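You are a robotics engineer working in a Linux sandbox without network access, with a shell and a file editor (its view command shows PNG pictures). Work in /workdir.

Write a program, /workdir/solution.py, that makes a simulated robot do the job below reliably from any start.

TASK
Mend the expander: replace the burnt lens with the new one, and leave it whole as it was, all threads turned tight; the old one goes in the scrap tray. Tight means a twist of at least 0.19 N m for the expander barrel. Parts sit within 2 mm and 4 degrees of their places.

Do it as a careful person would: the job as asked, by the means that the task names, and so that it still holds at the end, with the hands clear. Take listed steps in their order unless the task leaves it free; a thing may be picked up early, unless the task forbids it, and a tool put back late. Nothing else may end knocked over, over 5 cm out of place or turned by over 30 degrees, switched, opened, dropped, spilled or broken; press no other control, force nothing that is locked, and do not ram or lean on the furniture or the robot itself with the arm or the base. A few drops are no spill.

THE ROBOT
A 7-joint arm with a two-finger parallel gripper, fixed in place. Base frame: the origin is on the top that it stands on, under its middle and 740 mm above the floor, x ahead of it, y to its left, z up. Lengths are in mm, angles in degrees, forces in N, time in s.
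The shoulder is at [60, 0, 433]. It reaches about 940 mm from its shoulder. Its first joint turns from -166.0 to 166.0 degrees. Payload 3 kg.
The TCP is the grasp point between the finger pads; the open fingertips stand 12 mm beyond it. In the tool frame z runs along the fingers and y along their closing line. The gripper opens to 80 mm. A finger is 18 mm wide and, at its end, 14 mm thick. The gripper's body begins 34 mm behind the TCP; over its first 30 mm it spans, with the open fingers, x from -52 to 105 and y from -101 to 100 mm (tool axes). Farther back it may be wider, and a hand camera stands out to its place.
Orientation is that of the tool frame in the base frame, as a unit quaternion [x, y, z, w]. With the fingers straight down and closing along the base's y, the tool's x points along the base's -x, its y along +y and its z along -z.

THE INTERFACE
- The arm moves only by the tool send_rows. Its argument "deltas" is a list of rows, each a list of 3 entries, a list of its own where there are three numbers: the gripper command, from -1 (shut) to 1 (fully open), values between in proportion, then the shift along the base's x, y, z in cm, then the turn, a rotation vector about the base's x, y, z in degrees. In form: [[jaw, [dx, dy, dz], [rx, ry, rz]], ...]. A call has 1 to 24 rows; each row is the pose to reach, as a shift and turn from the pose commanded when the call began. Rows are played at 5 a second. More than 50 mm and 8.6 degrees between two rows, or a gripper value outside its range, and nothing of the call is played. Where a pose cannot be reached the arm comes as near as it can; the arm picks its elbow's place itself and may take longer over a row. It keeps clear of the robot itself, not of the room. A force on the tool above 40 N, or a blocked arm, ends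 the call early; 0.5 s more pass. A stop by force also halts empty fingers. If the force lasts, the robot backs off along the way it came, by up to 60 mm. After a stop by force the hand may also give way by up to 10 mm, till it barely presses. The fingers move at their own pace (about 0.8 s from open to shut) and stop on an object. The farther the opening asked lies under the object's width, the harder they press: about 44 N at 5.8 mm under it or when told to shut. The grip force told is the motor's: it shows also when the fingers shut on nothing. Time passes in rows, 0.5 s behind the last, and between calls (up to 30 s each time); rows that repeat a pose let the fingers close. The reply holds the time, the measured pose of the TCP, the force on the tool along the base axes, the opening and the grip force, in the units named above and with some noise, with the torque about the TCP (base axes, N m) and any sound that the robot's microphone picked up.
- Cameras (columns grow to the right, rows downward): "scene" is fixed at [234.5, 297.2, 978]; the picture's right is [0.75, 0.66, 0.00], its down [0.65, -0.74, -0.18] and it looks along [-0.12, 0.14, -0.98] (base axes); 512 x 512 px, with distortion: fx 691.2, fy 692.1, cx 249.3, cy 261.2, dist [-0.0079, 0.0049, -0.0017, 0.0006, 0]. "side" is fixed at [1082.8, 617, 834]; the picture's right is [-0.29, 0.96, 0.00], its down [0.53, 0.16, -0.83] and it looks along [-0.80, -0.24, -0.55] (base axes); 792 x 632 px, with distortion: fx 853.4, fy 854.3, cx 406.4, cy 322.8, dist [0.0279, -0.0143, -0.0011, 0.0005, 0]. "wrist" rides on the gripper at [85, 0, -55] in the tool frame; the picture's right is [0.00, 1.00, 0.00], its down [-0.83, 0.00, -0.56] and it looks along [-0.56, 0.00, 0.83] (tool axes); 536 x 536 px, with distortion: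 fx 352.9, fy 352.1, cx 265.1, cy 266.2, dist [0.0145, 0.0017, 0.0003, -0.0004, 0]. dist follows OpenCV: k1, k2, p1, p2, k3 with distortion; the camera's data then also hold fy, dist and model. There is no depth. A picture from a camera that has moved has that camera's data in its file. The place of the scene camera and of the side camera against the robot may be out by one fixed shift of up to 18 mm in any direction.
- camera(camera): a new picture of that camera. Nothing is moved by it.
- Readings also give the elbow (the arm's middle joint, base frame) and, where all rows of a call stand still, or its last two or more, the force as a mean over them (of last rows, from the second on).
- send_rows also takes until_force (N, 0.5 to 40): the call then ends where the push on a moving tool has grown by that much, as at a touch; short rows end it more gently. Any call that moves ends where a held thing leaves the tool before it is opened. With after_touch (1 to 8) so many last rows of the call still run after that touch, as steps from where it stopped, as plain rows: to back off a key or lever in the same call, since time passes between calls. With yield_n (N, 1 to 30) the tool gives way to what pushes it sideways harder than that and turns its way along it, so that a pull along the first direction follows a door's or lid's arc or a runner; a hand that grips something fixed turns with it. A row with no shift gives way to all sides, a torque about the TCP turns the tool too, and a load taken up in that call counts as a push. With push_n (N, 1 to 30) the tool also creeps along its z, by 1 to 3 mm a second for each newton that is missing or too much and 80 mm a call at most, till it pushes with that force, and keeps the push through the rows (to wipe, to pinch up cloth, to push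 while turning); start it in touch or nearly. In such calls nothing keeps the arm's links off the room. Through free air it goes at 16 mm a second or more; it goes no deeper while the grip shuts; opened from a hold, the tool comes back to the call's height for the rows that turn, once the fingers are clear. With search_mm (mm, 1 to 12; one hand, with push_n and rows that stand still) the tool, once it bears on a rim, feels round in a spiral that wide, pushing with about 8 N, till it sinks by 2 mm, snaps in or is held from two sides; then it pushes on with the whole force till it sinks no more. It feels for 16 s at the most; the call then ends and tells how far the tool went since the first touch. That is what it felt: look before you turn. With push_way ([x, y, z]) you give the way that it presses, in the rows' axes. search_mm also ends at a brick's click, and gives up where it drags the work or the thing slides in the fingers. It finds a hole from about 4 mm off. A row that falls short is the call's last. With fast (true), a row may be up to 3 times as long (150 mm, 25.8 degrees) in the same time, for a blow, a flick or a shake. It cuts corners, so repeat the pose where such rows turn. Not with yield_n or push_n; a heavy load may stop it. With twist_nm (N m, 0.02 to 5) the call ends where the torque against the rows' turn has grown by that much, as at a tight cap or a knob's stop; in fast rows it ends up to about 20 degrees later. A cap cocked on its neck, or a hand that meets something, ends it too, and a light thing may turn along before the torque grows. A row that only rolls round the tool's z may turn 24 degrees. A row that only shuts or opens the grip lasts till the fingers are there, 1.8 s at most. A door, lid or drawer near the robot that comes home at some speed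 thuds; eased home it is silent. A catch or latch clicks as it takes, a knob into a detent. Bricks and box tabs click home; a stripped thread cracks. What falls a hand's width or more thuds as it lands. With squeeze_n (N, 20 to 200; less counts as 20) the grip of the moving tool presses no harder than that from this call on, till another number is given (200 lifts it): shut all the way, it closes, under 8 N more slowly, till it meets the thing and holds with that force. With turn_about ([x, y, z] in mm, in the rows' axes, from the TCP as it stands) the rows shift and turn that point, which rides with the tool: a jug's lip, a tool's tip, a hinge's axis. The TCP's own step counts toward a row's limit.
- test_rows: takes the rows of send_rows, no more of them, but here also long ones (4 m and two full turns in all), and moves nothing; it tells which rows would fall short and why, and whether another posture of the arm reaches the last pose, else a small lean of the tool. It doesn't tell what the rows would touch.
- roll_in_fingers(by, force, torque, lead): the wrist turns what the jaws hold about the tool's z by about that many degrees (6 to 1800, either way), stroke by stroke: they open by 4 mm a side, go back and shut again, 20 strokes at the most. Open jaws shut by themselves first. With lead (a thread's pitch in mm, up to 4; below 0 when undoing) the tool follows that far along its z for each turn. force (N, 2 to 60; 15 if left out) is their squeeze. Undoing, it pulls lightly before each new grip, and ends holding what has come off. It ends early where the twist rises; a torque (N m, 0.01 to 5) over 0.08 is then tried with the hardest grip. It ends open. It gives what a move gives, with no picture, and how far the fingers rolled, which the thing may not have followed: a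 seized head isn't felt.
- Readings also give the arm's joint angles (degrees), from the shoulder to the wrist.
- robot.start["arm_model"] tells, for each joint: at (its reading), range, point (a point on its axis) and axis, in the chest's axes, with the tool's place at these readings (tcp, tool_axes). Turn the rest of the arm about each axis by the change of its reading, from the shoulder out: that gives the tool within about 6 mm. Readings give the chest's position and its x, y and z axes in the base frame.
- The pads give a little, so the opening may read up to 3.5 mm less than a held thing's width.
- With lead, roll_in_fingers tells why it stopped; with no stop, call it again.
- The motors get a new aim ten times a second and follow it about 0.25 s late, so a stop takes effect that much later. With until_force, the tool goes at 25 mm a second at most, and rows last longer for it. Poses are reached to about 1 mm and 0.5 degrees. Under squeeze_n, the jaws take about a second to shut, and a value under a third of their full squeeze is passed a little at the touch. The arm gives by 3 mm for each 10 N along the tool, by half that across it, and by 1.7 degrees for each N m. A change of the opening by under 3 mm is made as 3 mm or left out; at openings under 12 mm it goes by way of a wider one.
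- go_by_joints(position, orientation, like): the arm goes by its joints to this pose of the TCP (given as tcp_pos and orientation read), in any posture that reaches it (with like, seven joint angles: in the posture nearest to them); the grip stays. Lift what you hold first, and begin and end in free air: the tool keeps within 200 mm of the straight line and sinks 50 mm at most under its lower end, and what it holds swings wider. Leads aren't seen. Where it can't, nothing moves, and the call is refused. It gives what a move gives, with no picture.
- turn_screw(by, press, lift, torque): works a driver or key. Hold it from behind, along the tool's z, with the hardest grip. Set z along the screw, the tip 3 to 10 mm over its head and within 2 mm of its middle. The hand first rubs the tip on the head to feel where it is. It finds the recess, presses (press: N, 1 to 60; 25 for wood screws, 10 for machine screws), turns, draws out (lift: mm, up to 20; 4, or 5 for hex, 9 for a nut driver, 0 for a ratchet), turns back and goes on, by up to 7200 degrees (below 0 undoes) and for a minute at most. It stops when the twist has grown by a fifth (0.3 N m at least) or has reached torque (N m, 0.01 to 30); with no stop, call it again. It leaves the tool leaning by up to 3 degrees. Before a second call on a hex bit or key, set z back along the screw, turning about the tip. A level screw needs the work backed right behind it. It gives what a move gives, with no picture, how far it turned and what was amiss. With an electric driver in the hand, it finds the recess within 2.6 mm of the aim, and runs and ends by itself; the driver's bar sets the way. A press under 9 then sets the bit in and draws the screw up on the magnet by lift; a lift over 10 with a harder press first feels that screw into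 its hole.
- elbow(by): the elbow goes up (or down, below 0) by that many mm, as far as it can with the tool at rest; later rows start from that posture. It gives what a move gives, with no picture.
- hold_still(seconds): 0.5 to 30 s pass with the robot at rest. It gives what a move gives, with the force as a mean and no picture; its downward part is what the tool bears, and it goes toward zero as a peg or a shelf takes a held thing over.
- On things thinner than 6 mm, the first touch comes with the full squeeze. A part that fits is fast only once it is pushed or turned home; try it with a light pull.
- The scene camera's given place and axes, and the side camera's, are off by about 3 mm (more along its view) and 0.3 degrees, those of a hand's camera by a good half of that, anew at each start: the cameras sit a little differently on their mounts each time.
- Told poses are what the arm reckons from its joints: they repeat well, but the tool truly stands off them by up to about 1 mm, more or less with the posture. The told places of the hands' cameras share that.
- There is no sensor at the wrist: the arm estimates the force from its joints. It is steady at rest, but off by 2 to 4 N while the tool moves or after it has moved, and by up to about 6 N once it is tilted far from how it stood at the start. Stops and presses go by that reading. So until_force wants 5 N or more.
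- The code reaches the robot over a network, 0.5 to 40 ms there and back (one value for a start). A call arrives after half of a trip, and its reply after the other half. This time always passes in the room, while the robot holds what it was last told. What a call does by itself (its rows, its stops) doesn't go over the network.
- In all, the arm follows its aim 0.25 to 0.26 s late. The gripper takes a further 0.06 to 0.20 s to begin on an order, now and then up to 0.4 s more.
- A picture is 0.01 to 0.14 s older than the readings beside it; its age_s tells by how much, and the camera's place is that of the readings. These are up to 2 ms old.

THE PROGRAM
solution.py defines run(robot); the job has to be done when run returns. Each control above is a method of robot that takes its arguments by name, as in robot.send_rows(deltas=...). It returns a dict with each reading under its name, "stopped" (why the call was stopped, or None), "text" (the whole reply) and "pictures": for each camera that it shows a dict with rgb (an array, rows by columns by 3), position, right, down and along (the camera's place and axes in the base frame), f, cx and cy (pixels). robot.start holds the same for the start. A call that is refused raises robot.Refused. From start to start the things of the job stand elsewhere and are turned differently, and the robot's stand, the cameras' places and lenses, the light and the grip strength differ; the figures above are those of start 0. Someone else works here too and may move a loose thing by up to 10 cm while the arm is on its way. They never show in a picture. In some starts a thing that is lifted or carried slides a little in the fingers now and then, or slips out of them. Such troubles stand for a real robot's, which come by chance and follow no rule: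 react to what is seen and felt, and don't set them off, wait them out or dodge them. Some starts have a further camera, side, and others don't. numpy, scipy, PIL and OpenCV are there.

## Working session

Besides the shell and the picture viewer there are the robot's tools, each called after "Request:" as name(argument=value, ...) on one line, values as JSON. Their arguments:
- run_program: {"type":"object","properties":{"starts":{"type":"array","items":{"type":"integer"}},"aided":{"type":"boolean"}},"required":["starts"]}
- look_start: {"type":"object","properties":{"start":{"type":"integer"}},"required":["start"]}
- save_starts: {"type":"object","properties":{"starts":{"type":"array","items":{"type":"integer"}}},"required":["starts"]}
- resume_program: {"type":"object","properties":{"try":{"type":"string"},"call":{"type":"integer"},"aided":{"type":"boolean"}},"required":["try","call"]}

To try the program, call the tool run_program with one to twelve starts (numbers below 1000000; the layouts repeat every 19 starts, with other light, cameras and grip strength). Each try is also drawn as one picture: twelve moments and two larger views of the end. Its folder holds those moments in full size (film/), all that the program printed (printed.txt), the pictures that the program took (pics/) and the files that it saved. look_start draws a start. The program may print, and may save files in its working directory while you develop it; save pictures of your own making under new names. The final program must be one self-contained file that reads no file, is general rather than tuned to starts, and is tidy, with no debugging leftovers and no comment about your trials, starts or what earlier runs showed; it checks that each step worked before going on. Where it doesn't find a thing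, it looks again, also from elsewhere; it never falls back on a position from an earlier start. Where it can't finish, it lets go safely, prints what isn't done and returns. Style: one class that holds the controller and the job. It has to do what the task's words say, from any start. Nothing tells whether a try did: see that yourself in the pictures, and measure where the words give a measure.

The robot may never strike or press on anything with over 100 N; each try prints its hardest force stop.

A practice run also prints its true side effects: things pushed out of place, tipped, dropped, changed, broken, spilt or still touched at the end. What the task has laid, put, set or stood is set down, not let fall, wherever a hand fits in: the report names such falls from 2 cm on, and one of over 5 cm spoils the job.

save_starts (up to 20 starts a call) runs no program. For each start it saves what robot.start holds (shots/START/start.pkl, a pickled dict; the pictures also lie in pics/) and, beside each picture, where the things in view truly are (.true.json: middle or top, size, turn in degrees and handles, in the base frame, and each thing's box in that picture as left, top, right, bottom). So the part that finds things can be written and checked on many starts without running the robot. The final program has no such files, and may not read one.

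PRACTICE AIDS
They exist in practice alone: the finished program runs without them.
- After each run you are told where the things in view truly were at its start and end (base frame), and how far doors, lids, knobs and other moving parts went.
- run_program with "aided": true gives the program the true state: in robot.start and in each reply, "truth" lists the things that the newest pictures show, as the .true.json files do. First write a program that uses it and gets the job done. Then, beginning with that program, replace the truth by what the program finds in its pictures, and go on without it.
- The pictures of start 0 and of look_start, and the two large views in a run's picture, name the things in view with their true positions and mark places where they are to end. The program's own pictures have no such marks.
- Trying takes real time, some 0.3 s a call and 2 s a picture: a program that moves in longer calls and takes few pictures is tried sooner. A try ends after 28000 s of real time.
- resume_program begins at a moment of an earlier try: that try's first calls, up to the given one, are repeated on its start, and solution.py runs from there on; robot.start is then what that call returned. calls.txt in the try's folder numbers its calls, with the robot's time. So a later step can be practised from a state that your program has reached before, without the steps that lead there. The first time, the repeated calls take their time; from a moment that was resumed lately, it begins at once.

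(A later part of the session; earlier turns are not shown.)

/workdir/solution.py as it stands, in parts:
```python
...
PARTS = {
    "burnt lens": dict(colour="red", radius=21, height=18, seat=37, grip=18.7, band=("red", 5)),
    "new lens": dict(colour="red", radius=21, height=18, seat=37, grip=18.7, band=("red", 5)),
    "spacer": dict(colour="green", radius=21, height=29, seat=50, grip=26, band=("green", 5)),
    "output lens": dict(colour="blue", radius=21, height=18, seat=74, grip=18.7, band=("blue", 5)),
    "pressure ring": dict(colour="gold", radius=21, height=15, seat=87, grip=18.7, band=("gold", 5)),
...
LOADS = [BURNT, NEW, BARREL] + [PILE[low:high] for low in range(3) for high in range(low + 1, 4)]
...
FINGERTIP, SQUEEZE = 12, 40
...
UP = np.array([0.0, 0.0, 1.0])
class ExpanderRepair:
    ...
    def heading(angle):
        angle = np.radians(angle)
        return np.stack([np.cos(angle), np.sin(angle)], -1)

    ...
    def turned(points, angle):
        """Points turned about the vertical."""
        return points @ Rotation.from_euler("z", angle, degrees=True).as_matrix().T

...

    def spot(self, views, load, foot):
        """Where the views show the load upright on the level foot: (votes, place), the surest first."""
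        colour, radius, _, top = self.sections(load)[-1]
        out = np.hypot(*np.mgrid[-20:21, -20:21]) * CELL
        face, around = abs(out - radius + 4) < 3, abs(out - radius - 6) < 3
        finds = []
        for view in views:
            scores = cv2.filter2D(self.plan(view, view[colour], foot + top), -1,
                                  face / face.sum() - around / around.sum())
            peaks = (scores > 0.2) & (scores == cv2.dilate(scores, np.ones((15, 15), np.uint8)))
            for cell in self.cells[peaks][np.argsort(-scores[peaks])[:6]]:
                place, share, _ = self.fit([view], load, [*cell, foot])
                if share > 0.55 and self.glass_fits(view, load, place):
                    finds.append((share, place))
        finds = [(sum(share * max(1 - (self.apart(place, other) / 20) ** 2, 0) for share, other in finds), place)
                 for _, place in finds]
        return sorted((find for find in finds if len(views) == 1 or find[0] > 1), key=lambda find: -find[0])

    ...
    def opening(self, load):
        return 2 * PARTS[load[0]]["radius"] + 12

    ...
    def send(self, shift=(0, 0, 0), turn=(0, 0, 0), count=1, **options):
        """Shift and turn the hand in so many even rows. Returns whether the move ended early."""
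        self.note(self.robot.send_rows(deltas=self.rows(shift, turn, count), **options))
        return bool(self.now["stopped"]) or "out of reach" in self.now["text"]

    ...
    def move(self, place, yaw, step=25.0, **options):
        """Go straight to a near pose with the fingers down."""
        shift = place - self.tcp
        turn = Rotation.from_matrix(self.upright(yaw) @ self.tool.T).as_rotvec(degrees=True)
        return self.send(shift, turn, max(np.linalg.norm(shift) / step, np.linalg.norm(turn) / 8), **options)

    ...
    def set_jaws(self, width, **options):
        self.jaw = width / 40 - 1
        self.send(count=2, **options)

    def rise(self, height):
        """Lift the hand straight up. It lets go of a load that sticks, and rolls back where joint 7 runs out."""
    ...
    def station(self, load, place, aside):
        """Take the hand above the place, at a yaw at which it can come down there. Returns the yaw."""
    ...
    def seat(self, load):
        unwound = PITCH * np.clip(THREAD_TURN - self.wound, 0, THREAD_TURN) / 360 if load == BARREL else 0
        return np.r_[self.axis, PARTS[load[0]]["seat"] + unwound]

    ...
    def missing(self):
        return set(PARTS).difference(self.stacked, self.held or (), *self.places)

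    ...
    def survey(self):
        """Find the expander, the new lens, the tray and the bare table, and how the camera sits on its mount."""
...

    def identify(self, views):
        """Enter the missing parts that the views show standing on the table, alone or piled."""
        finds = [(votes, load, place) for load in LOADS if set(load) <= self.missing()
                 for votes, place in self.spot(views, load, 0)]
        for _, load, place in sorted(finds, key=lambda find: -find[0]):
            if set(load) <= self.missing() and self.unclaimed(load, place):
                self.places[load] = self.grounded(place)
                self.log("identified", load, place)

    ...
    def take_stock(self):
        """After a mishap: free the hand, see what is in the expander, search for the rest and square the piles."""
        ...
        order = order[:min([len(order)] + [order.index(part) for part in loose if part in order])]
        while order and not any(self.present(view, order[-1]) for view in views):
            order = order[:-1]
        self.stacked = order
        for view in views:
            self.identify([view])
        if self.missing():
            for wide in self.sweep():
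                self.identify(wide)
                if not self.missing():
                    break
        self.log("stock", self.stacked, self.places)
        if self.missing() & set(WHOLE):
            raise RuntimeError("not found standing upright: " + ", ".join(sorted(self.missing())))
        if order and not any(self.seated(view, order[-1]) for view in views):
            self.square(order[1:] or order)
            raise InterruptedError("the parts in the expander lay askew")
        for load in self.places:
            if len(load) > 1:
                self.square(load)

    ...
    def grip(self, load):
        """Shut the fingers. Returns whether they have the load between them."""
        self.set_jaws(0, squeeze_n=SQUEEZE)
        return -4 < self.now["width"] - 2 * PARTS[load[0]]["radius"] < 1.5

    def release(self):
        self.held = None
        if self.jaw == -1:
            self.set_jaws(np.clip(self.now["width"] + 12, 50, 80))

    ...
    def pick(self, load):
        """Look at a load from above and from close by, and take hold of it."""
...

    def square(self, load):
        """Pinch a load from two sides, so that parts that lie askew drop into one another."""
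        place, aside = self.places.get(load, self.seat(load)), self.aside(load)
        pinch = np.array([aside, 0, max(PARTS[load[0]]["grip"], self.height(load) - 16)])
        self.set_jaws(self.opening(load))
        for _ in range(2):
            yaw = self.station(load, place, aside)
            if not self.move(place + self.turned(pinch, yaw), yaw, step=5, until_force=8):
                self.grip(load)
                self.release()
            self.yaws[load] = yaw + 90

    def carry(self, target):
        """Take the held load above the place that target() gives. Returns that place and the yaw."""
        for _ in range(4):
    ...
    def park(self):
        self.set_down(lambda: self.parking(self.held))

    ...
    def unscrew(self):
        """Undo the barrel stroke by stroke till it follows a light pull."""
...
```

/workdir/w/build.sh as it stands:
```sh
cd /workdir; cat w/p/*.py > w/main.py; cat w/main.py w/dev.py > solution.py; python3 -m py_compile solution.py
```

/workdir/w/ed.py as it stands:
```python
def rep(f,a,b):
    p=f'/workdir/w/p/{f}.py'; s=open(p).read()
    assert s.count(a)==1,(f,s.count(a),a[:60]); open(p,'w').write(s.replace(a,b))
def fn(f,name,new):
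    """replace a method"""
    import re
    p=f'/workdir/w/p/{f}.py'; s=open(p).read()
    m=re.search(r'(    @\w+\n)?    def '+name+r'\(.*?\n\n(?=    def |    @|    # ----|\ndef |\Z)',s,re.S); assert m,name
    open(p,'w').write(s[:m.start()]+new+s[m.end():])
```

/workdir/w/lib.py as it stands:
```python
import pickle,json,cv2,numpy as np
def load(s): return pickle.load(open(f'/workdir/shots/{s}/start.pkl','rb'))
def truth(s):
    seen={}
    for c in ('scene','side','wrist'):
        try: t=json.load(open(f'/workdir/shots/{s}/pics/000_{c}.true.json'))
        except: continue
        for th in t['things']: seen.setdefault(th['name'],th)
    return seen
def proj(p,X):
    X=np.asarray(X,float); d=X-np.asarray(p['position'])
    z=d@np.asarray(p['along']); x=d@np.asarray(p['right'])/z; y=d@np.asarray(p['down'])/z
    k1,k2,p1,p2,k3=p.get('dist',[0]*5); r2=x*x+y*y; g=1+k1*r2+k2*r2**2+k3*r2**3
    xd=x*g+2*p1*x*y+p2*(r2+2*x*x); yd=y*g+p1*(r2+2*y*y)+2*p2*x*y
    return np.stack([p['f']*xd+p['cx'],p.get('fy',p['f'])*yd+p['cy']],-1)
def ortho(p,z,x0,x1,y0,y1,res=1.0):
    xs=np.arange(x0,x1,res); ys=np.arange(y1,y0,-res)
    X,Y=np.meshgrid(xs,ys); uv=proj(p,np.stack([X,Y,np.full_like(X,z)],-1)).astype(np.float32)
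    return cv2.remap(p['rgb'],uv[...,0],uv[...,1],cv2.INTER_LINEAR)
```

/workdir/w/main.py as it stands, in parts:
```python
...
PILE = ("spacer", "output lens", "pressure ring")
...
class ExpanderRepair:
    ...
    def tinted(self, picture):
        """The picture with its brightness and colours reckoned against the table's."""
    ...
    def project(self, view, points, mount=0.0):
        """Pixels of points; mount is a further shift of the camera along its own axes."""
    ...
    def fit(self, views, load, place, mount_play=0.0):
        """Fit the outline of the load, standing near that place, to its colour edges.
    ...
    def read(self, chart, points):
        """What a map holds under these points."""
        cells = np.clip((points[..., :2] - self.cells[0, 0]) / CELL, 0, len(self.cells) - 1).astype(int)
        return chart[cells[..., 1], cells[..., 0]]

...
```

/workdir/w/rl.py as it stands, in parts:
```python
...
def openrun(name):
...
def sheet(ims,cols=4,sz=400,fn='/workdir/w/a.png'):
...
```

Request:
run_program(starts=[2,3,7,10,13,18,1,4], aided=true)

```text
start 2: the program ran to its end; ended at 328 s after 256 calls; force stops 0; side effects: none; picture: runs/036_start2/film.png
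truly, at the start (base frame, mm): new lens middle [262.0, -25.0, 9.0], turned 94.0 degrees; output lens middle [280.0, 47.0, 83.0], turned 0.0 degrees; pressure ring middle [280.0, 47.0, 95.0], turned 0.0 degrees; expander barrel middle [280.0, 47.0, 69.0], turned 0.0 degrees; exp scrap top [495.0, 92.0, 4.0], turned -2.0 degrees; scrap tray middle [495.0, 92.0, 13.0], turned -2.0 degrees; slotted post middle [635.0, 157.0, 55.0], turned -2.0 degrees; guard roof middle [670.0, 12.0, 16.0], turned 0.0 degrees; beam dump middle [725.0, 157.0, 18.0], turned 0.0 degrees
truly, at the end (base frame, mm): new lens middle [262.0, -25.0, 9.0], turned 94.0 degrees; spacer tube middle [280.0, 47.0, 65.0], turned -1.0 degrees; output lens middle [279.0, 47.0, 83.0], turned -1.0 degrees; pressure ring middle [279.0, 47.0, 95.0], turned -1.0 degrees; expander barrel middle [369.0, -112.0, 39.0], turned -29.0 degrees; burnt lens middle [280.0, 47.0, 46.0], turned -1.0 degrees; exp scrap top [495.0, 92.0, 4.0], turned -2.0 degrees; scrap tray middle [495.0, 92.0, 13.0], turned -2.0 degrees; expander leaflet middle [165.0, 327.0, 133.0], turned -12.0 degrees; slotted post middle [635.0, 157.0, 55.0], turned -2.0 degrees; guard roof middle [670.0, 12.0, 16.0], turned 0.0 degrees
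drop 3 h28 d2.2: 
drop 1 h23 d2.5: 0,-1,65/0 0,0,83/0 4,1,98/16 STOP w41 w41 | y-31 ok
drop 1 h41 d3.8: 
drop 2 h27 d2.7: 
drop 2 h43 d3.9: 
drop 3 h27 d3.9: 1,1,68/10 -2,-2,86/10 -3,-3,97/10 STOP w41 w41 | y-31 ok
drop 3 h22 d2.5: 
drop 1 h19 d1.7: 
drop 1 h19 d2.7: 
drop 2 h21 d4.4: 0,0,65/0 -1,-3,86/16 0,0,97/16 STOP w41 w41 | y-31 ok

start 3: the program ran to its end; ended at 328 s after 255 calls; force stops 0; side effects: none; picture: runs/036_start3/film.png
truly, at the start (base frame, mm): new lens middle [297.0, -6.0, 9.0], turned 123.0 degrees; output lens middle [280.0, 147.0, 83.0], turned 0.0 degrees; pressure ring middle [280.0, 147.0, 95.0], turned 0.0 degrees; expander barrel middle [280.0, 147.0, 69.0], turned 0.0 degrees; exp scrap top [411.0, 175.0, 4.0], turned -78.0 degrees; expander leaflet middle [303.0, 429.0, 133.0], turned 12.0 degrees; scrap tray middle [411.0, 175.0, 13.0], turned -78.0 degrees
truly, at the end (base frame, mm): new lens middle [297.0, -6.0, 9.0], turned 123.0 degrees; spacer tube middle [343.0, 179.0, 25.0], turned -156.0 degrees; output lens middle [257.0, 90.0, 14.0], turned -9.0 degrees; pressure ring middle [198.0, 103.0, 8.0], turned -47.0 degrees; expander barrel middle [428.0, 57.0, 39.0], turned -85.0 degrees; burnt lens middle [280.0, 147.0, 46.0], turned 1.0 degrees; exp scrap top [421.0, 175.0, 4.0], turned -77.0 degrees; scrap tray middle [421.0, 175.0, 13.0], turned -77.0 degrees; expander leaflet middle [303.0, 429.0, 133.0], turned 12.0 degrees; slotted post middle [635.0, 257.0, 55.0], turned -2.0 degrees; guard roof middle [670.0, 112.0, 16.0], turned 0.0 degrees
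drop 2 h25 d2.8: 
drop 3 h18 d3.9: 1,1,68/11 0,-2,86/11 -2,-5,97/11 STOP w41 w41 | y-6 ok
drop 2 h29 d3.8: 0,-1,65/0 4,-1,87/18 0,-1,98/18 STOP w41 w41 | y-6 ok
drop 2 h30 d4.4: 1,0,65/0 -2,0,86/14 1,0,97/14 STOP w41 w41 | y-6 ok
drop 2 h14 d1.9: 
drop 1 h23 d3.7: 1,0,65/0 1,-1,83/0 4,1,98/13 STOP w41 w41 | y-6 ok
drop 1 h25 d2.9: 
drop 1 h34 d4.1: 
drop 3 h28 d3.6: 63,32,25/134 -23,-57,14/24 -82,-44,8/0 OFF

start 7: the program ran to its end; ended at 164 s after 105 calls; force stops 0; side effects: none; picture: runs/036_start7/film.png
truly, at the start (base frame, mm): new lens middle [347.0, -17.0, 9.0], turned 150.0 degrees; output lens middle [280.0, 97.0, 83.0], turned 0.0 degrees; pressure ring middle [280.0, 97.0, 95.0], turned 0.0 degrees; expander barrel middle [280.0, 97.0, 69.0], turned 0.0 degrees; exp scrap top [419.0, 124.0, 4.0], turned 118.0 degrees; scrap tray middle [419.0, 124.0, 13.0], turned 118.0 degrees; slotted post middle [635.0, 207.0, 55.0], turned -2.0 degrees; expander leaflet middle [304.0, 388.0, 133.0], turned 1.0 degrees; guard roof middle [670.0, 62.0, 16.0], turned 0.0 degrees; beam dump middle [725.0, 207.0, 18.0], turned 0.0 degrees
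truly, at the end (base frame, mm): new lens middle [347.0, -17.0, 9.0], turned 150.0 degrees; spacer tube middle [132.0, 127.0, 15.0], turned 157.0 degrees; output lens middle [347.0, 65.0, 18.0], turned 134.0 degrees; pressure ring middle [365.0, 68.0, 8.0], turned 149.0 degrees; expander barrel middle [476.0, -76.0, 39.0], turned -93.0 degrees; burnt lens middle [280.0, 96.0, 46.0], turned 0.0 degrees; exp scrap top [419.0, 124.0, 4.0], turned 118.0 degrees; scrap tray middle [419.0, 124.0, 13.0], turned 118.0 degrees; expander leaflet middle [304.0, 388.0, 133.0], turned 1.0 degrees; slotted post middle [635.0, 207.0, 55.0], turned -2.0 degrees; guard roof middle [670.0, 62.0, 16.0], turned 0.0 degrees
drop 3 h8 d3.4: 0,0,69/26 8,-1,85/26 14,-2,95/26 STOP w42 w0 | y-18 -148,30,15/180 67,-32,18/151 85,-29,8/180 OFF

start 10: the program ran to its end; ended at 347 s after 264 calls; force stops 0; side effects: none; picture: runs/036_start10/film.png
truly, at the start (base frame, mm): new lens middle [378.0, -21.0, 9.0], turned 133.0 degrees; output lens middle [280.0, 47.0, 83.0], turned 0.0 degrees; pressure ring middle [280.0, 47.0, 95.0], turned 0.0 degrees; expander barrel middle [280.0, 47.0, 69.0], turned 0.0 degrees; exp scrap top [496.0, 13.0, 4.0], turned -84.0 degrees; scrap tray middle [496.0, 13.0, 13.0], turned -84.0 degrees; guard roof middle [670.0, 12.0, 16.0], turned 0.0 degrees
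truly, at the end (base frame, mm): new lens middle [378.0, -21.0, 9.0], turned 133.0 degrees; spacer tube middle [280.0, 47.0, 65.0], turned -1.0 degrees; output lens middle [280.0, 47.0, 83.0], turned -1.0 degrees; pressure ring middle [280.0, 47.0, 95.0], turned -1.0 degrees; expander barrel middle [296.0, -124.0, 39.0], turned -35.0 degrees; burnt lens middle [280.0, 47.0, 46.0], turned 0.0 degrees; exp scrap top [496.0, 13.0, 4.0], turned -84.0 degrees; expander leaflet middle [258.0, 286.0, 133.0], turned -13.0 degrees; scrap tray middle [496.0, 13.0, 13.0], turned -84.0 degrees; slotted post middle [635.0, 157.0, 55.0], turned -2.0 degrees; guard roof middle [670.0, 12.0, 16.0], turned 0.0 degrees
drop 3 h28 d3.4: 
drop 3 h44 d1.7: 
drop 3 h19 d1.8: 
drop 1 h41 d3.4: -1,-1,65/0 -1,-2,83/0 -1,1,98/11 STOP w41 w41 | y-31 ok
drop 1 h37 d3.3: 
drop 1 h23 d4.1: -1,-1,65/0 -1,-1,83/0 -4,-3,98/15 STOP w42 w41 | y-31 ok
drop 1 h42 d2.0: 
drop 2 h17 d4.0: 1,0,65/0 0,-5,87/20 0,0,97/20 STOP w42 w41 | y-31 ok
drop 2 h36 d1.6: 
drop 3 h22 d2.0: 0,-1,68/9 0,3,86/9 1,4,97/9 STOP w41 w41 | y-31 ok

start 13: the program ran to its end; ended at 424 s after 316 calls; force stops 0; side effects: none; picture: runs/036_start13/film.png
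truly, at the start (base frame, mm): new lens middle [441.0, -29.0, 9.0], turned 178.0 degrees; output lens middle [280.0, 47.0, 83.0], turned 0.0 degrees; pressure ring middle [280.0, 47.0, 95.0], turned 0.0 degrees; expander barrel middle [280.0, 47.0, 69.0], turned 0.0 degrees; exp scrap top [401.0, 124.0, 4.0], turned -67.0 degrees; slotted post middle [635.0, 157.0, 55.0], turned -2.0 degrees; scrap tray middle [401.0, 124.0, 13.0], turned -67.0 degrees; expander leaflet middle [409.0, 341.0, 133.0], turned 6.0 degrees; guard roof middle [670.0, 12.0, 16.0], turned 0.0 degrees; beam dump middle [725.0, 157.0, 18.0], turned 0.0 degrees
truly, at the end (base frame, mm): new lens middle [441.0, -29.0, 9.0], turned 178.0 degrees; spacer tube middle [279.0, 47.0, 65.0], turned -1.0 degrees; output lens middle [279.0, 48.0, 83.0], turned 0.0 degrees; pressure ring middle [278.0, 48.0, 95.0], turned 0.0 degrees; expander barrel middle [308.0, -88.0, 39.0], turned -27.0 degrees; burnt lens middle [280.0, 47.0, 46.0], turned -1.0 degrees; exp scrap top [401.0, 124.0, 4.0], turned -67.0 degrees; scrap tray middle [401.0, 124.0, 13.0], turned -67.0 degrees; expander leaflet middle [409.0, 341.0, 133.0], turned 6.0 degrees; slotted post middle [635.0, 157.0, 55.0], turned -2.0 degrees; guard roof middle [670.0, 12.0, 16.0], turned 0.0 degrees
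  ! 87 send 124 row 1: the held thing left the tool; the comm []
drop 1 h18 d1.7: 
drop 2 h26 d3.1: 
drop 3 h9 d4.2: 0,-1,68/9 0,1,86/9 1,3,97/9 STOP w41 w41 | y-31 ok
drop 2 h40 d2.2: 1,-1,65/0 1,4,87/21 1,-1,97/21 STOP w42 w41 | y-31 1,-1,65/0 -1,1,86/9 0,0,98/9 STOP w41 w41 | y58 ok
drop 2 h30 d3.7: 1,0,65/0 5,-1,87/23 0,0,97/23 STOP w41 w41 | y-31 0,0,65/0 4,-2,87/20 0,0,97/20 STOP w41 w41 | y58 ok
drop 3 h35 d3.5: 0,-3,68/15 -1,2,86/15 -3,5,97/15 STOP w42 w41 | y-31 0,-2,68/12 -2,1,86/12 -4,3,97/12 STOP w41 w41 | y58 ok
drop 2 h29 d3.8: 0,0,65/0 3,0,86/13 0,0,97/13 STOP w41 w41 | y-31 ok
  ! 272 send 118 row 1: the held thing left the tool; the comm []
drop 3 h42 d3.9: 
drop 2 h15 d2.6: 
drop 2 h15 d3.9: 0,1,65/0 2,-1,86/11 0,1,98/11 STOP w41 w41 | y-31 ok

start 18: the program ran to its end; ended at 355 s after 276 calls; force stops 0; side effects: none; picture: runs/036_start18/film.png
truly, at the start (base frame, mm): new lens middle [273.0, -64.0, 9.0], turned -81.0 degrees; output lens middle [280.0, 97.0, 83.0], turned 0.0 degrees; pressure ring middle [280.0, 97.0, 95.0], turned 0.0 degrees; expander barrel middle [280.0, 97.0, 69.0], turned 0.0 degrees; exp scrap top [478.0, 146.0, 4.0], turned -116.0 degrees; scrap tray middle [478.0, 146.0, 13.0], turned -116.0 degrees; slotted post middle [635.0, 207.0, 55.0], turned -2.0 degrees; expander leaflet middle [209.0, 384.0, 133.0], turned 12.0 degrees
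truly, at the end (base frame, mm): new lens middle [273.0, -64.0, 9.0], turned -81.0 degrees; spacer tube middle [281.0, 97.0, 65.0], turned -2.0 degrees; output lens middle [280.0, 97.0, 83.0], turned -1.0 degrees; pressure ring middle [280.0, 96.0, 95.0], turned -2.0 degrees; expander barrel middle [382.0, 18.0, 39.0], turned -20.0 degrees; burnt lens middle [281.0, 97.0, 46.0], turned 0.0 degrees; exp scrap top [478.0, 146.0, 4.0], turned -116.0 degrees; scrap tray middle [478.0, 146.0, 13.0], turned -116.0 degrees; expander leaflet middle [209.0, 384.0, 133.0], turned 12.0 degrees; slotted post middle [635.0, 207.0, 55.0], turned -2.0 degrees; guard roof middle [670.0, 62.0, 16.0], turned 0.0 degrees
drop 2 h8 d3.1: 2,-1,65/0 3,-4,86/10 2,-1,98/10 STOP w42 w42 | y-18 ok
drop 3 h19 d2.6: 
drop 2 h31 d3.8: 
drop 3 h35 d2.9: 
drop 3 h34 d1.9: 2,-2,68/10 3,1,86/10 3,3,97/10 STOP w42 w42 | y-18 ok
drop 1 h13 d3.4: 2,-2,65/0 2,-1,83/0 3,-4,98/12 STOP w42 w42 | y-18 ok
drop 1 h40 d2.1: 
drop 3 h25 d2.9: 
drop 3 h24 d2.5: 4,-1,68/11 0,0,86/11 -3,0,97/11 STOP w42 w42 | y-18 4,-2,68/11 0,-1,86/11 -3,0,97/11 STOP w42 w41 | y71 ok
drop 1 h17 d3.6:

start 1: the program ran to its end; ended at 278 s after 211 calls; force stops 0; side effects: none; picture: runs/036_start1/film.png
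truly, at the start (base frame, mm): new lens middle [30.0, -475.0, 9.0], turned 64.0 degrees; output lens middle [97.0, -280.0, 83.0], turned -90.0 degrees; pressure ring middle [97.0, -280.0, 95.0], turned -90.0 degrees; expander barrel middle [97.0, -280.0, 69.0], turned -90.0 degrees; exp scrap top [163.0, -451.0, 4.0], turned -103.0 degrees; scrap tray middle [163.0, -451.0, 13.0], turned -103.0 degrees; slotted post middle [207.0, -635.0, 55.0], turned -92.0 degrees; guard roof middle [62.0, -670.0, 16.0], turned -90.0 degrees; beam dump middle [207.0, -725.0, 18.0], turned -90.0 degrees
truly, at the end (base frame, mm): new lens middle [30.0, -475.0, 9.0], turned 64.0 degrees; spacer tube middle [159.0, -353.0, 15.0], turned 115.0 degrees; output lens middle [67.0, -189.0, 17.0], turned 107.0 degrees; pressure ring middle [48.0, -175.0, 8.0], turned 161.0 degrees; expander barrel middle [-28.0, -219.0, 39.0], turned -97.0 degrees; burnt lens middle [97.0, -280.0, 46.0], turned -91.0 degrees; exp scrap top [163.0, -455.0, 4.0], turned -101.0 degrees; scrap tray middle [163.0, -455.0, 13.0], turned -101.0 degrees; expander leaflet middle [396.0, -194.0, 133.0], turned -93.0 degrees; slotted post middle [207.0, -635.0, 55.0], turned -92.0 degrees; guard roof middle [62.0, -670.0, 16.0], turned -90.0 degrees
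drop 2 h11 d4.3: 
drop 3 h14 d2.4: 
drop 2 h19 d2.5: 
drop 1 h13 d2.0: 
drop 3 h29 d3.4: -1,1,68/9 1,0,86/9 3,-2,97/9 STOP w41 w41 | y-121 ok
drop 3 h15 d2.8: 0,-1,68/10 0,3,86/10 0,6,97/10 STOP w42 w41 | y-121 0,0,67/8 1,2,86/8 2,4,97/8 STOP w41 w41 | y-31 ok
drop 3 h33 d3.8: 62,-72,15/180 -30,92,17/153 -49,106,8/180 OFF

start 4: the program ran to its end; ended at 310 s after 246 calls; force stops 0; side effects: none; picture: runs/036_start4/film.png
truly, at the start (base frame, mm): new lens middle [180.0, -280.0, 9.0], turned 153.0 degrees; output lens middle [97.0, -280.0, 83.0], turned -90.0 degrees; pressure ring middle [97.0, -280.0, 95.0], turned -90.0 degrees; expander barrel middle [97.0, -280.0, 69.0], turned -90.0 degrees; exp scrap top [175.0, -489.0, 4.0], turned -88.0 degrees; scrap tray middle [175.0, -489.0, 13.0], turned -88.0 degrees; slotted post middle [207.0, -635.0, 55.0], turned -92.0 degrees; expander leaflet middle [364.0, -250.0, 133.0], turned -95.0 degrees
truly, at the end (base frame, mm): new lens middle [180.0, -280.0, 9.0], turned 153.0 degrees; spacer tube middle [96.0, -281.0, 65.0], turned -88.0 degrees; output lens middle [97.0, -280.0, 83.0], turned -90.0 degrees; pressure ring middle [97.0, -280.0, 95.0], turned -91.0 degrees; expander barrel middle [-40.0, -256.0, 39.0], turned -139.0 degrees; burnt lens middle [97.0, -280.0, 46.0], turned -88.0 degrees; exp scrap top [175.0, -489.0, 4.0], turned -88.0 degrees; expander leaflet middle [364.0, -250.0, 133.0], turned -95.0 degrees; scrap tray middle [175.0, -489.0, 13.0], turned -88.0 degrees; slotted post middle [207.0, -635.0, 55.0], turned -92.0 degrees; guard roof middle [62.0, -670.0, 16.0], turned -90.0 degrees
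drop 3 h28 d2.9: 
drop 3 h33 d1.9: 
drop 3 h40 d3.1: 
drop 1 h29 d2.0: 
drop 2 h29 d3.5: 
drop 3 h19 d4.4: 
drop 3 h44 d2.6: -2,1,68/17 4,-1,85/17 7,-3,96/17 STOP w41 w41 | y-121 ok
drop 3 h43 d2.3: 
drop 3 h17 d2.5: 1,-1,68/11 -2,3,86/11 -4,5,97/11 STOP w41 w41 | y-121 ok
drop 3 h30 d4.3:
```

```bash
cd /workdir; grep -E "^(86|87|88) " runs/036_start13/trace.txt | cut -c1-260; cat > /tmp/v.py <<'E'
exec(open('/workdir/w/rl.py').read())
e,P=openrun('031_start44')
ims=[]
for n in [n for n in P if n>175]:
    v=e.tinted(P[n]); 
    out=[]
    for load in (PILE,PILE[:1],PILE[:2]):
        pl,sh,_=e.fit([v],load,[-26,-442,0]); out.append((np.round(pl[:2]-[-26,-442],1).tolist(),round(sh,2)))
    print(n,out)
    px=e.project(v,np.array([-26,-442,25.])).astype(int)
    if 40<px[0]<500 and 40<px[1]<500: ims.append((n,P[n]['rgb'][max(px[1]-80,0):px[1]+80,max(px[0]-80,0):px[0]+80]))
sheet(ims,cols=5,sz=250)
E
python3 /tmp/v.py
```

```text
86 send {'rows': (3, -1.0, [0.0, 0.0, 18.5], [0.0, 0.0, 0.0])} R170 t137.0 p[279.8, 47.1, 123.9] yaw 12.1 tilt 0.1 F[-0.8, -2.1, 0.8] T[0.3, -0.03, -0.15] w34.6 0.1 q[9, 18, -11, 157, -140, -5, -52]  
87 send {'rows': (2, -1.0, [-0.5, -1.7, 0.0], [-0.5, 0.2, 0.0])} R170 t137.3 p[279.9, 47.0, 123.7] yaw 12.1 tilt 0.0 F[-0.8, -2.2, 0.7] T[0.3, -0.02, -0.14] w0.0 19.7 q[9, 18, -11, 157, -140, -5, -52] stopped in row 1: the held thing left the tool; the command
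88 send {'rows': (2, np.float64(0.25), [0.0, 0.0, 0.0], [0.0, 0.0, 0.0])} R171 t138.9 p[279.9, 47.0, 123.6] yaw 12.1 tilt 0.0 F[-0.9, -2.1, 0.7] T[0.3, -0.04, -0.15] w50.2 0.0 q[9, 18, -10, 157, -140, -5, -52]  Traceback (most recent call last):
  File "/tmp/v.py", line 8, in <module>
    pl,sh,_=e.fit([v],load,[-26,-442,0]); out.append((np.round(pl[:2]-[-26,-442],1).tolist(),round(sh,2)))
            ~~~~~^^^^^^^^^^^^^^^^^^^^^^^
  File "<string>", line 191, in fit
numpy._core._exceptions._UFuncOutputCastingError: Cannot cast ufunc 'add' output from dtype('float64') to dtype('int64') with casting rule 'same_kind'
```

View /workdir/w/a.png

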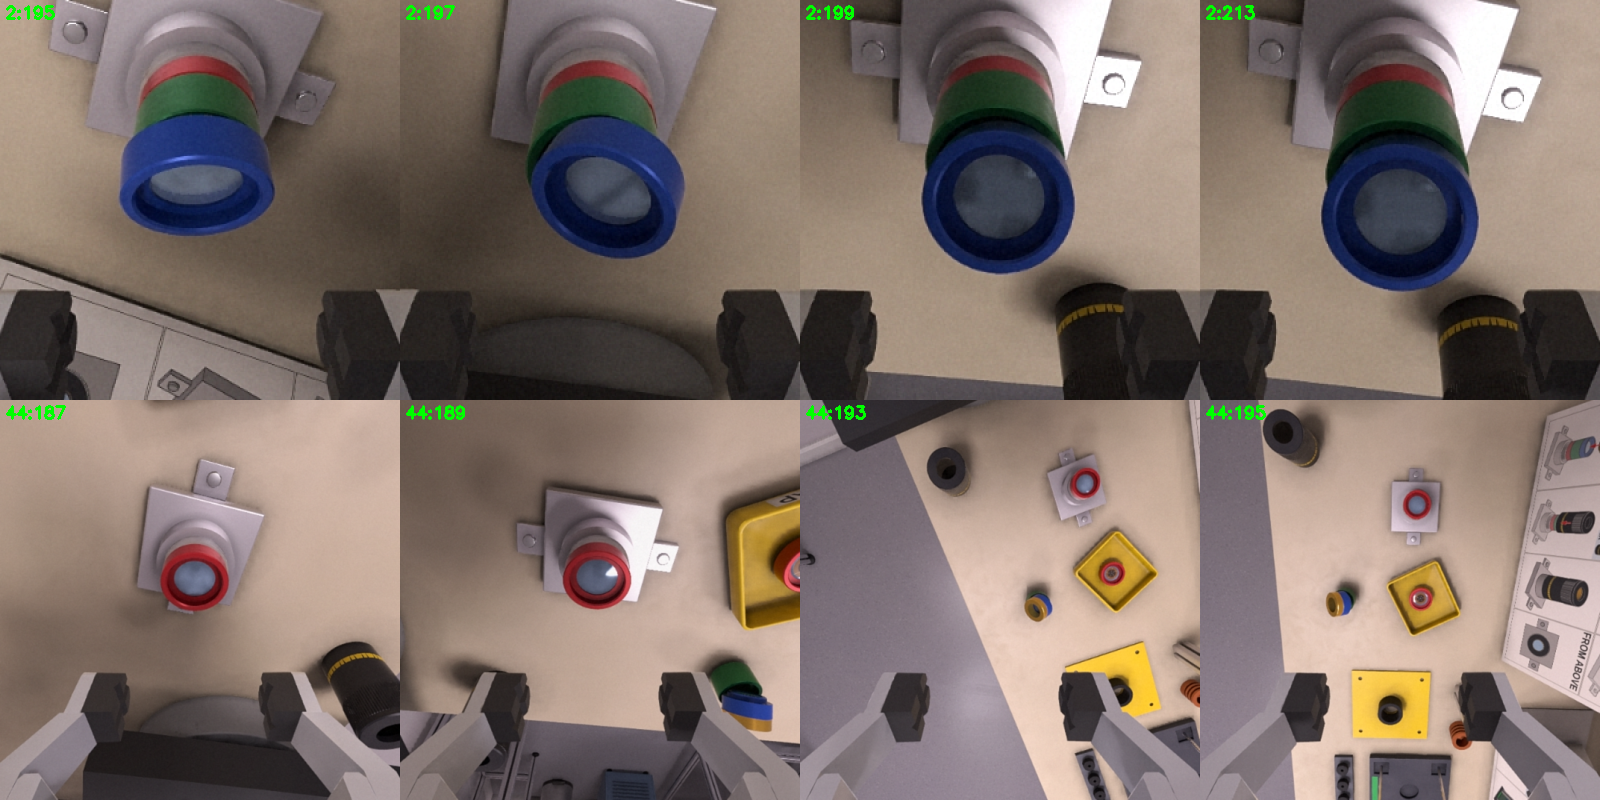

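```bash
cd /workdir; sed -i 's/load,\[-26,-442,0\]/load,[-26.,-442,0]/' /tmp/v.py; python3 /tmp/v.py
```

```text
178 [([-1.1, 0.7], np.float32(0.25)), ([2.3, 5.1], np.float32(0.33)), ([1.2, 3.2], np.float32(0.37))]
183 [([0.0, 0.0], np.float32(0.0)), ([0.0, 0.0], np.float32(0.0)), ([0.0, 0.0], np.float32(0.0))]
185 [([0.0, 0.0], np.float32(0.0)), ([0.0, 0.0], np.float32(0.0)), ([0.0, 0.0], np.float32(0.0))]
187 [([0.0, 0.0], np.float32(0.0)), ([0.0, 0.0], np.float32(0.0)), ([0.0, 0.0], np.float32(0.0))]
189 [([1.9, -6.5], np.float32(0.03)), ([-0.5, -1.5], np.float32(0.48)), ([3.9, -5.0], np.float32(0.21))]
193 [([-4.4, 2.0], np.float32(0.53)), ([2.8, -1.3], np.float32(0.09)), ([-0.3, -0.7], np.float32(0.38))]
195 [([-4.3, -0.2], np.float32(0.22)), ([-4.1, -1.5], np.float32(0.3)), ([-4.3, -1.1], np.float32(0.42))]
197 [([-9.2, -2.1], np.float32(0.08)), ([-6.3, -0.4], np.float32(0.19)), ([-9.5, -3.1], np.float32(0.44))]
199 [([-11.2, -3.7], np.float32(0.0)), ([-4.7, -1.2], np.float32(0.29)), ([-11.2, -3.7], np.float32(0.27))]
201 [([-4.9, 1.9], np.float32(0.58)), ([1.5, -1.0], np.float32(0.2)), ([1.6, -0.9], np.float32(0.38))]
203 [([-2.9, 1.6], np.float32(0.42)), ([-0.5, -0.4], np.float32(0.22)), ([-2.1, 0.1], np.float32(0.4))]
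205 [([-7.8, -1.5], np.float32(0.11)), ([-8.0, -3.6], np.float32(0.36)), ([-8.0, -2.5], np.float32(0.4))]
```

View /workdir/w/a.png

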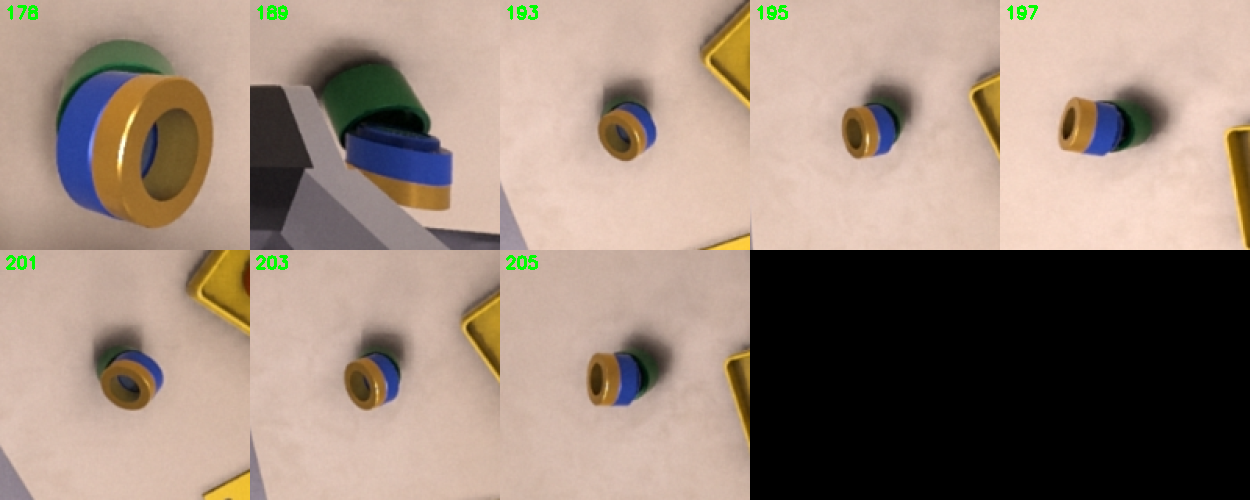

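```bash
cd /workdir/w; cat > e.py <<'E'
from ed import *
fn('7job','square','''    def square(self, load):
        """Pinch a load at each joint from two sides, so that parts that lie askew drop into one another."""
        place, aside, lowest = self.places.get(load, self.seat(load)), self.aside(load), PARTS[load[0]]
        for _ in range(2):
            self.set_jaws(self.opening(load) + 10)
            yaw = self.station(load, place, aside)
            for part in load:
                height = max(lowest["grip"], PARTS[part]["seat"] - lowest["seat"] + FINGERTIP + 1)
                if not self.move(place + self.turned(np.array([aside, 0, height]), yaw), yaw, step=5, until_force=8):
                    self.grip(load)
                    self.set_jaws(self.opening(load) + 10)
            self.yaws[load] = yaw + 90

''')
rep('2see','''    def spot(self, views, load, foot):
        """Where the views show the load upright on the level foot: (votes, place), the surest first."""
''','''    def spot(self, views, load, foot, least=0.55):
        """Where the views show at least that share of the load, upright on the level foot.

        Returns (votes, place) for each find, the surest first.
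        """
''')
rep('2see','if share > 0.55 and self.glass_fits','if share > least and self.glass_fits')
rep('6find','''    def identify(self, views):
        """Enter the missing parts that the views show standing on the table, alone or piled."""
        finds = [(votes, load, place) for load in LOADS if set(load) <= self.missing()
                 for votes, place in self.spot(views, load, 0)]
''','''    def identify(self, views, askew=False):
        """Enter the missing parts that the views show standing on the table, alone or in piles, askew or not."""
        finds = [(votes, load, place) for load in LOADS if set(load) <= self.missing()
                 for votes, place in self.spot(views, load, 0, 0.3 if askew and len(load) > 1 else 0.55)]
''')
rep('6find','''                self.identify(wide)
                if not self.missing():
                    break
''','''                self.identify(wide)
                if not self.missing():
                    break
            else:
                self.identify(wide, askew=True)
''')
E
python3 e.py; cd ..; cat > w/drop2.py <<'E'

NM = {'spacer': 'spacer tube', 'output lens': 'output lens', 'pressure ring': 'pressure ring', 'burnt lens': 'burnt lens'}
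def _run(robot):
    e = ExpanderRepair(robot); rng = np.random.default_rng(int(robot.start['pictures']['wrist']['rgb'].sum() % 100000))
    def st(A):
        robot.camera(camera='wrist'); T = robot.truth
        return [(np.round(np.array(T[NM[p]]['centre']) - np.r_[A[:2], 0]).astype(int).tolist(), T[NM[p]]['tilt']) for p in PILE]
    def ok(s): return all(t < 3 and abs(c[2] - s[0][0][2] - z) < 1.5 for (c, t), z in zip(s, (0, 18, 30)))
    def short(s): return 'ok' if ok(s) else ' '.join('%d,%d,%d/%d' % (*c, t) for c, t in s)
    e.survey(); e.unscrew(); e.park(); table = rng.random() < TABLE
    if table: e.pick(PILE); e.park()
    for k in range(7):
        A = e.places.get(PILE, e.seat(PILE))
        e.pick(PILE); e.held = None; h = rng.uniform(40, 90) if table else rng.uniform(15, 50); d = rng.uniform(1.5, 4)
        e.send(h * UP, count=3); e.send(np.r_[d * e.heading(rng.uniform(0, 360)), 0], np.r_[rng.uniform(3, 14 if table else 5) * e.heading(rng.uniform(0, 360)), 0], count=2); e.release()
        e.rise(150); s = st(A); line = 'drop %s h%d: %s' % ('T' if table else 'E', h, short(s))
        if ok(s):
            if table: e.places[PILE] = np.r_[A[:2] + s[0][0][:2], 0]
            else: e.stacked += PILE
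            print(line); continue
        for j in range(3):
            try: e.take_stock(); done = True
            except InterruptedError: done = False
            except RuntimeError as err: print(line, err); return
            e.rise(150); s = st(A); line += ' | ' + short(s)
            if done: break
        print(line, [l for l in e.places if set(l) & set(PILE)])
        if not ok(s) or not (PILE in e.places or e.stacked[1:] == PILE): return
TABLE = 0.7
E
sh w/build.sh; cat w/drop2.py >> solution.py
```

```text
(no output)
```

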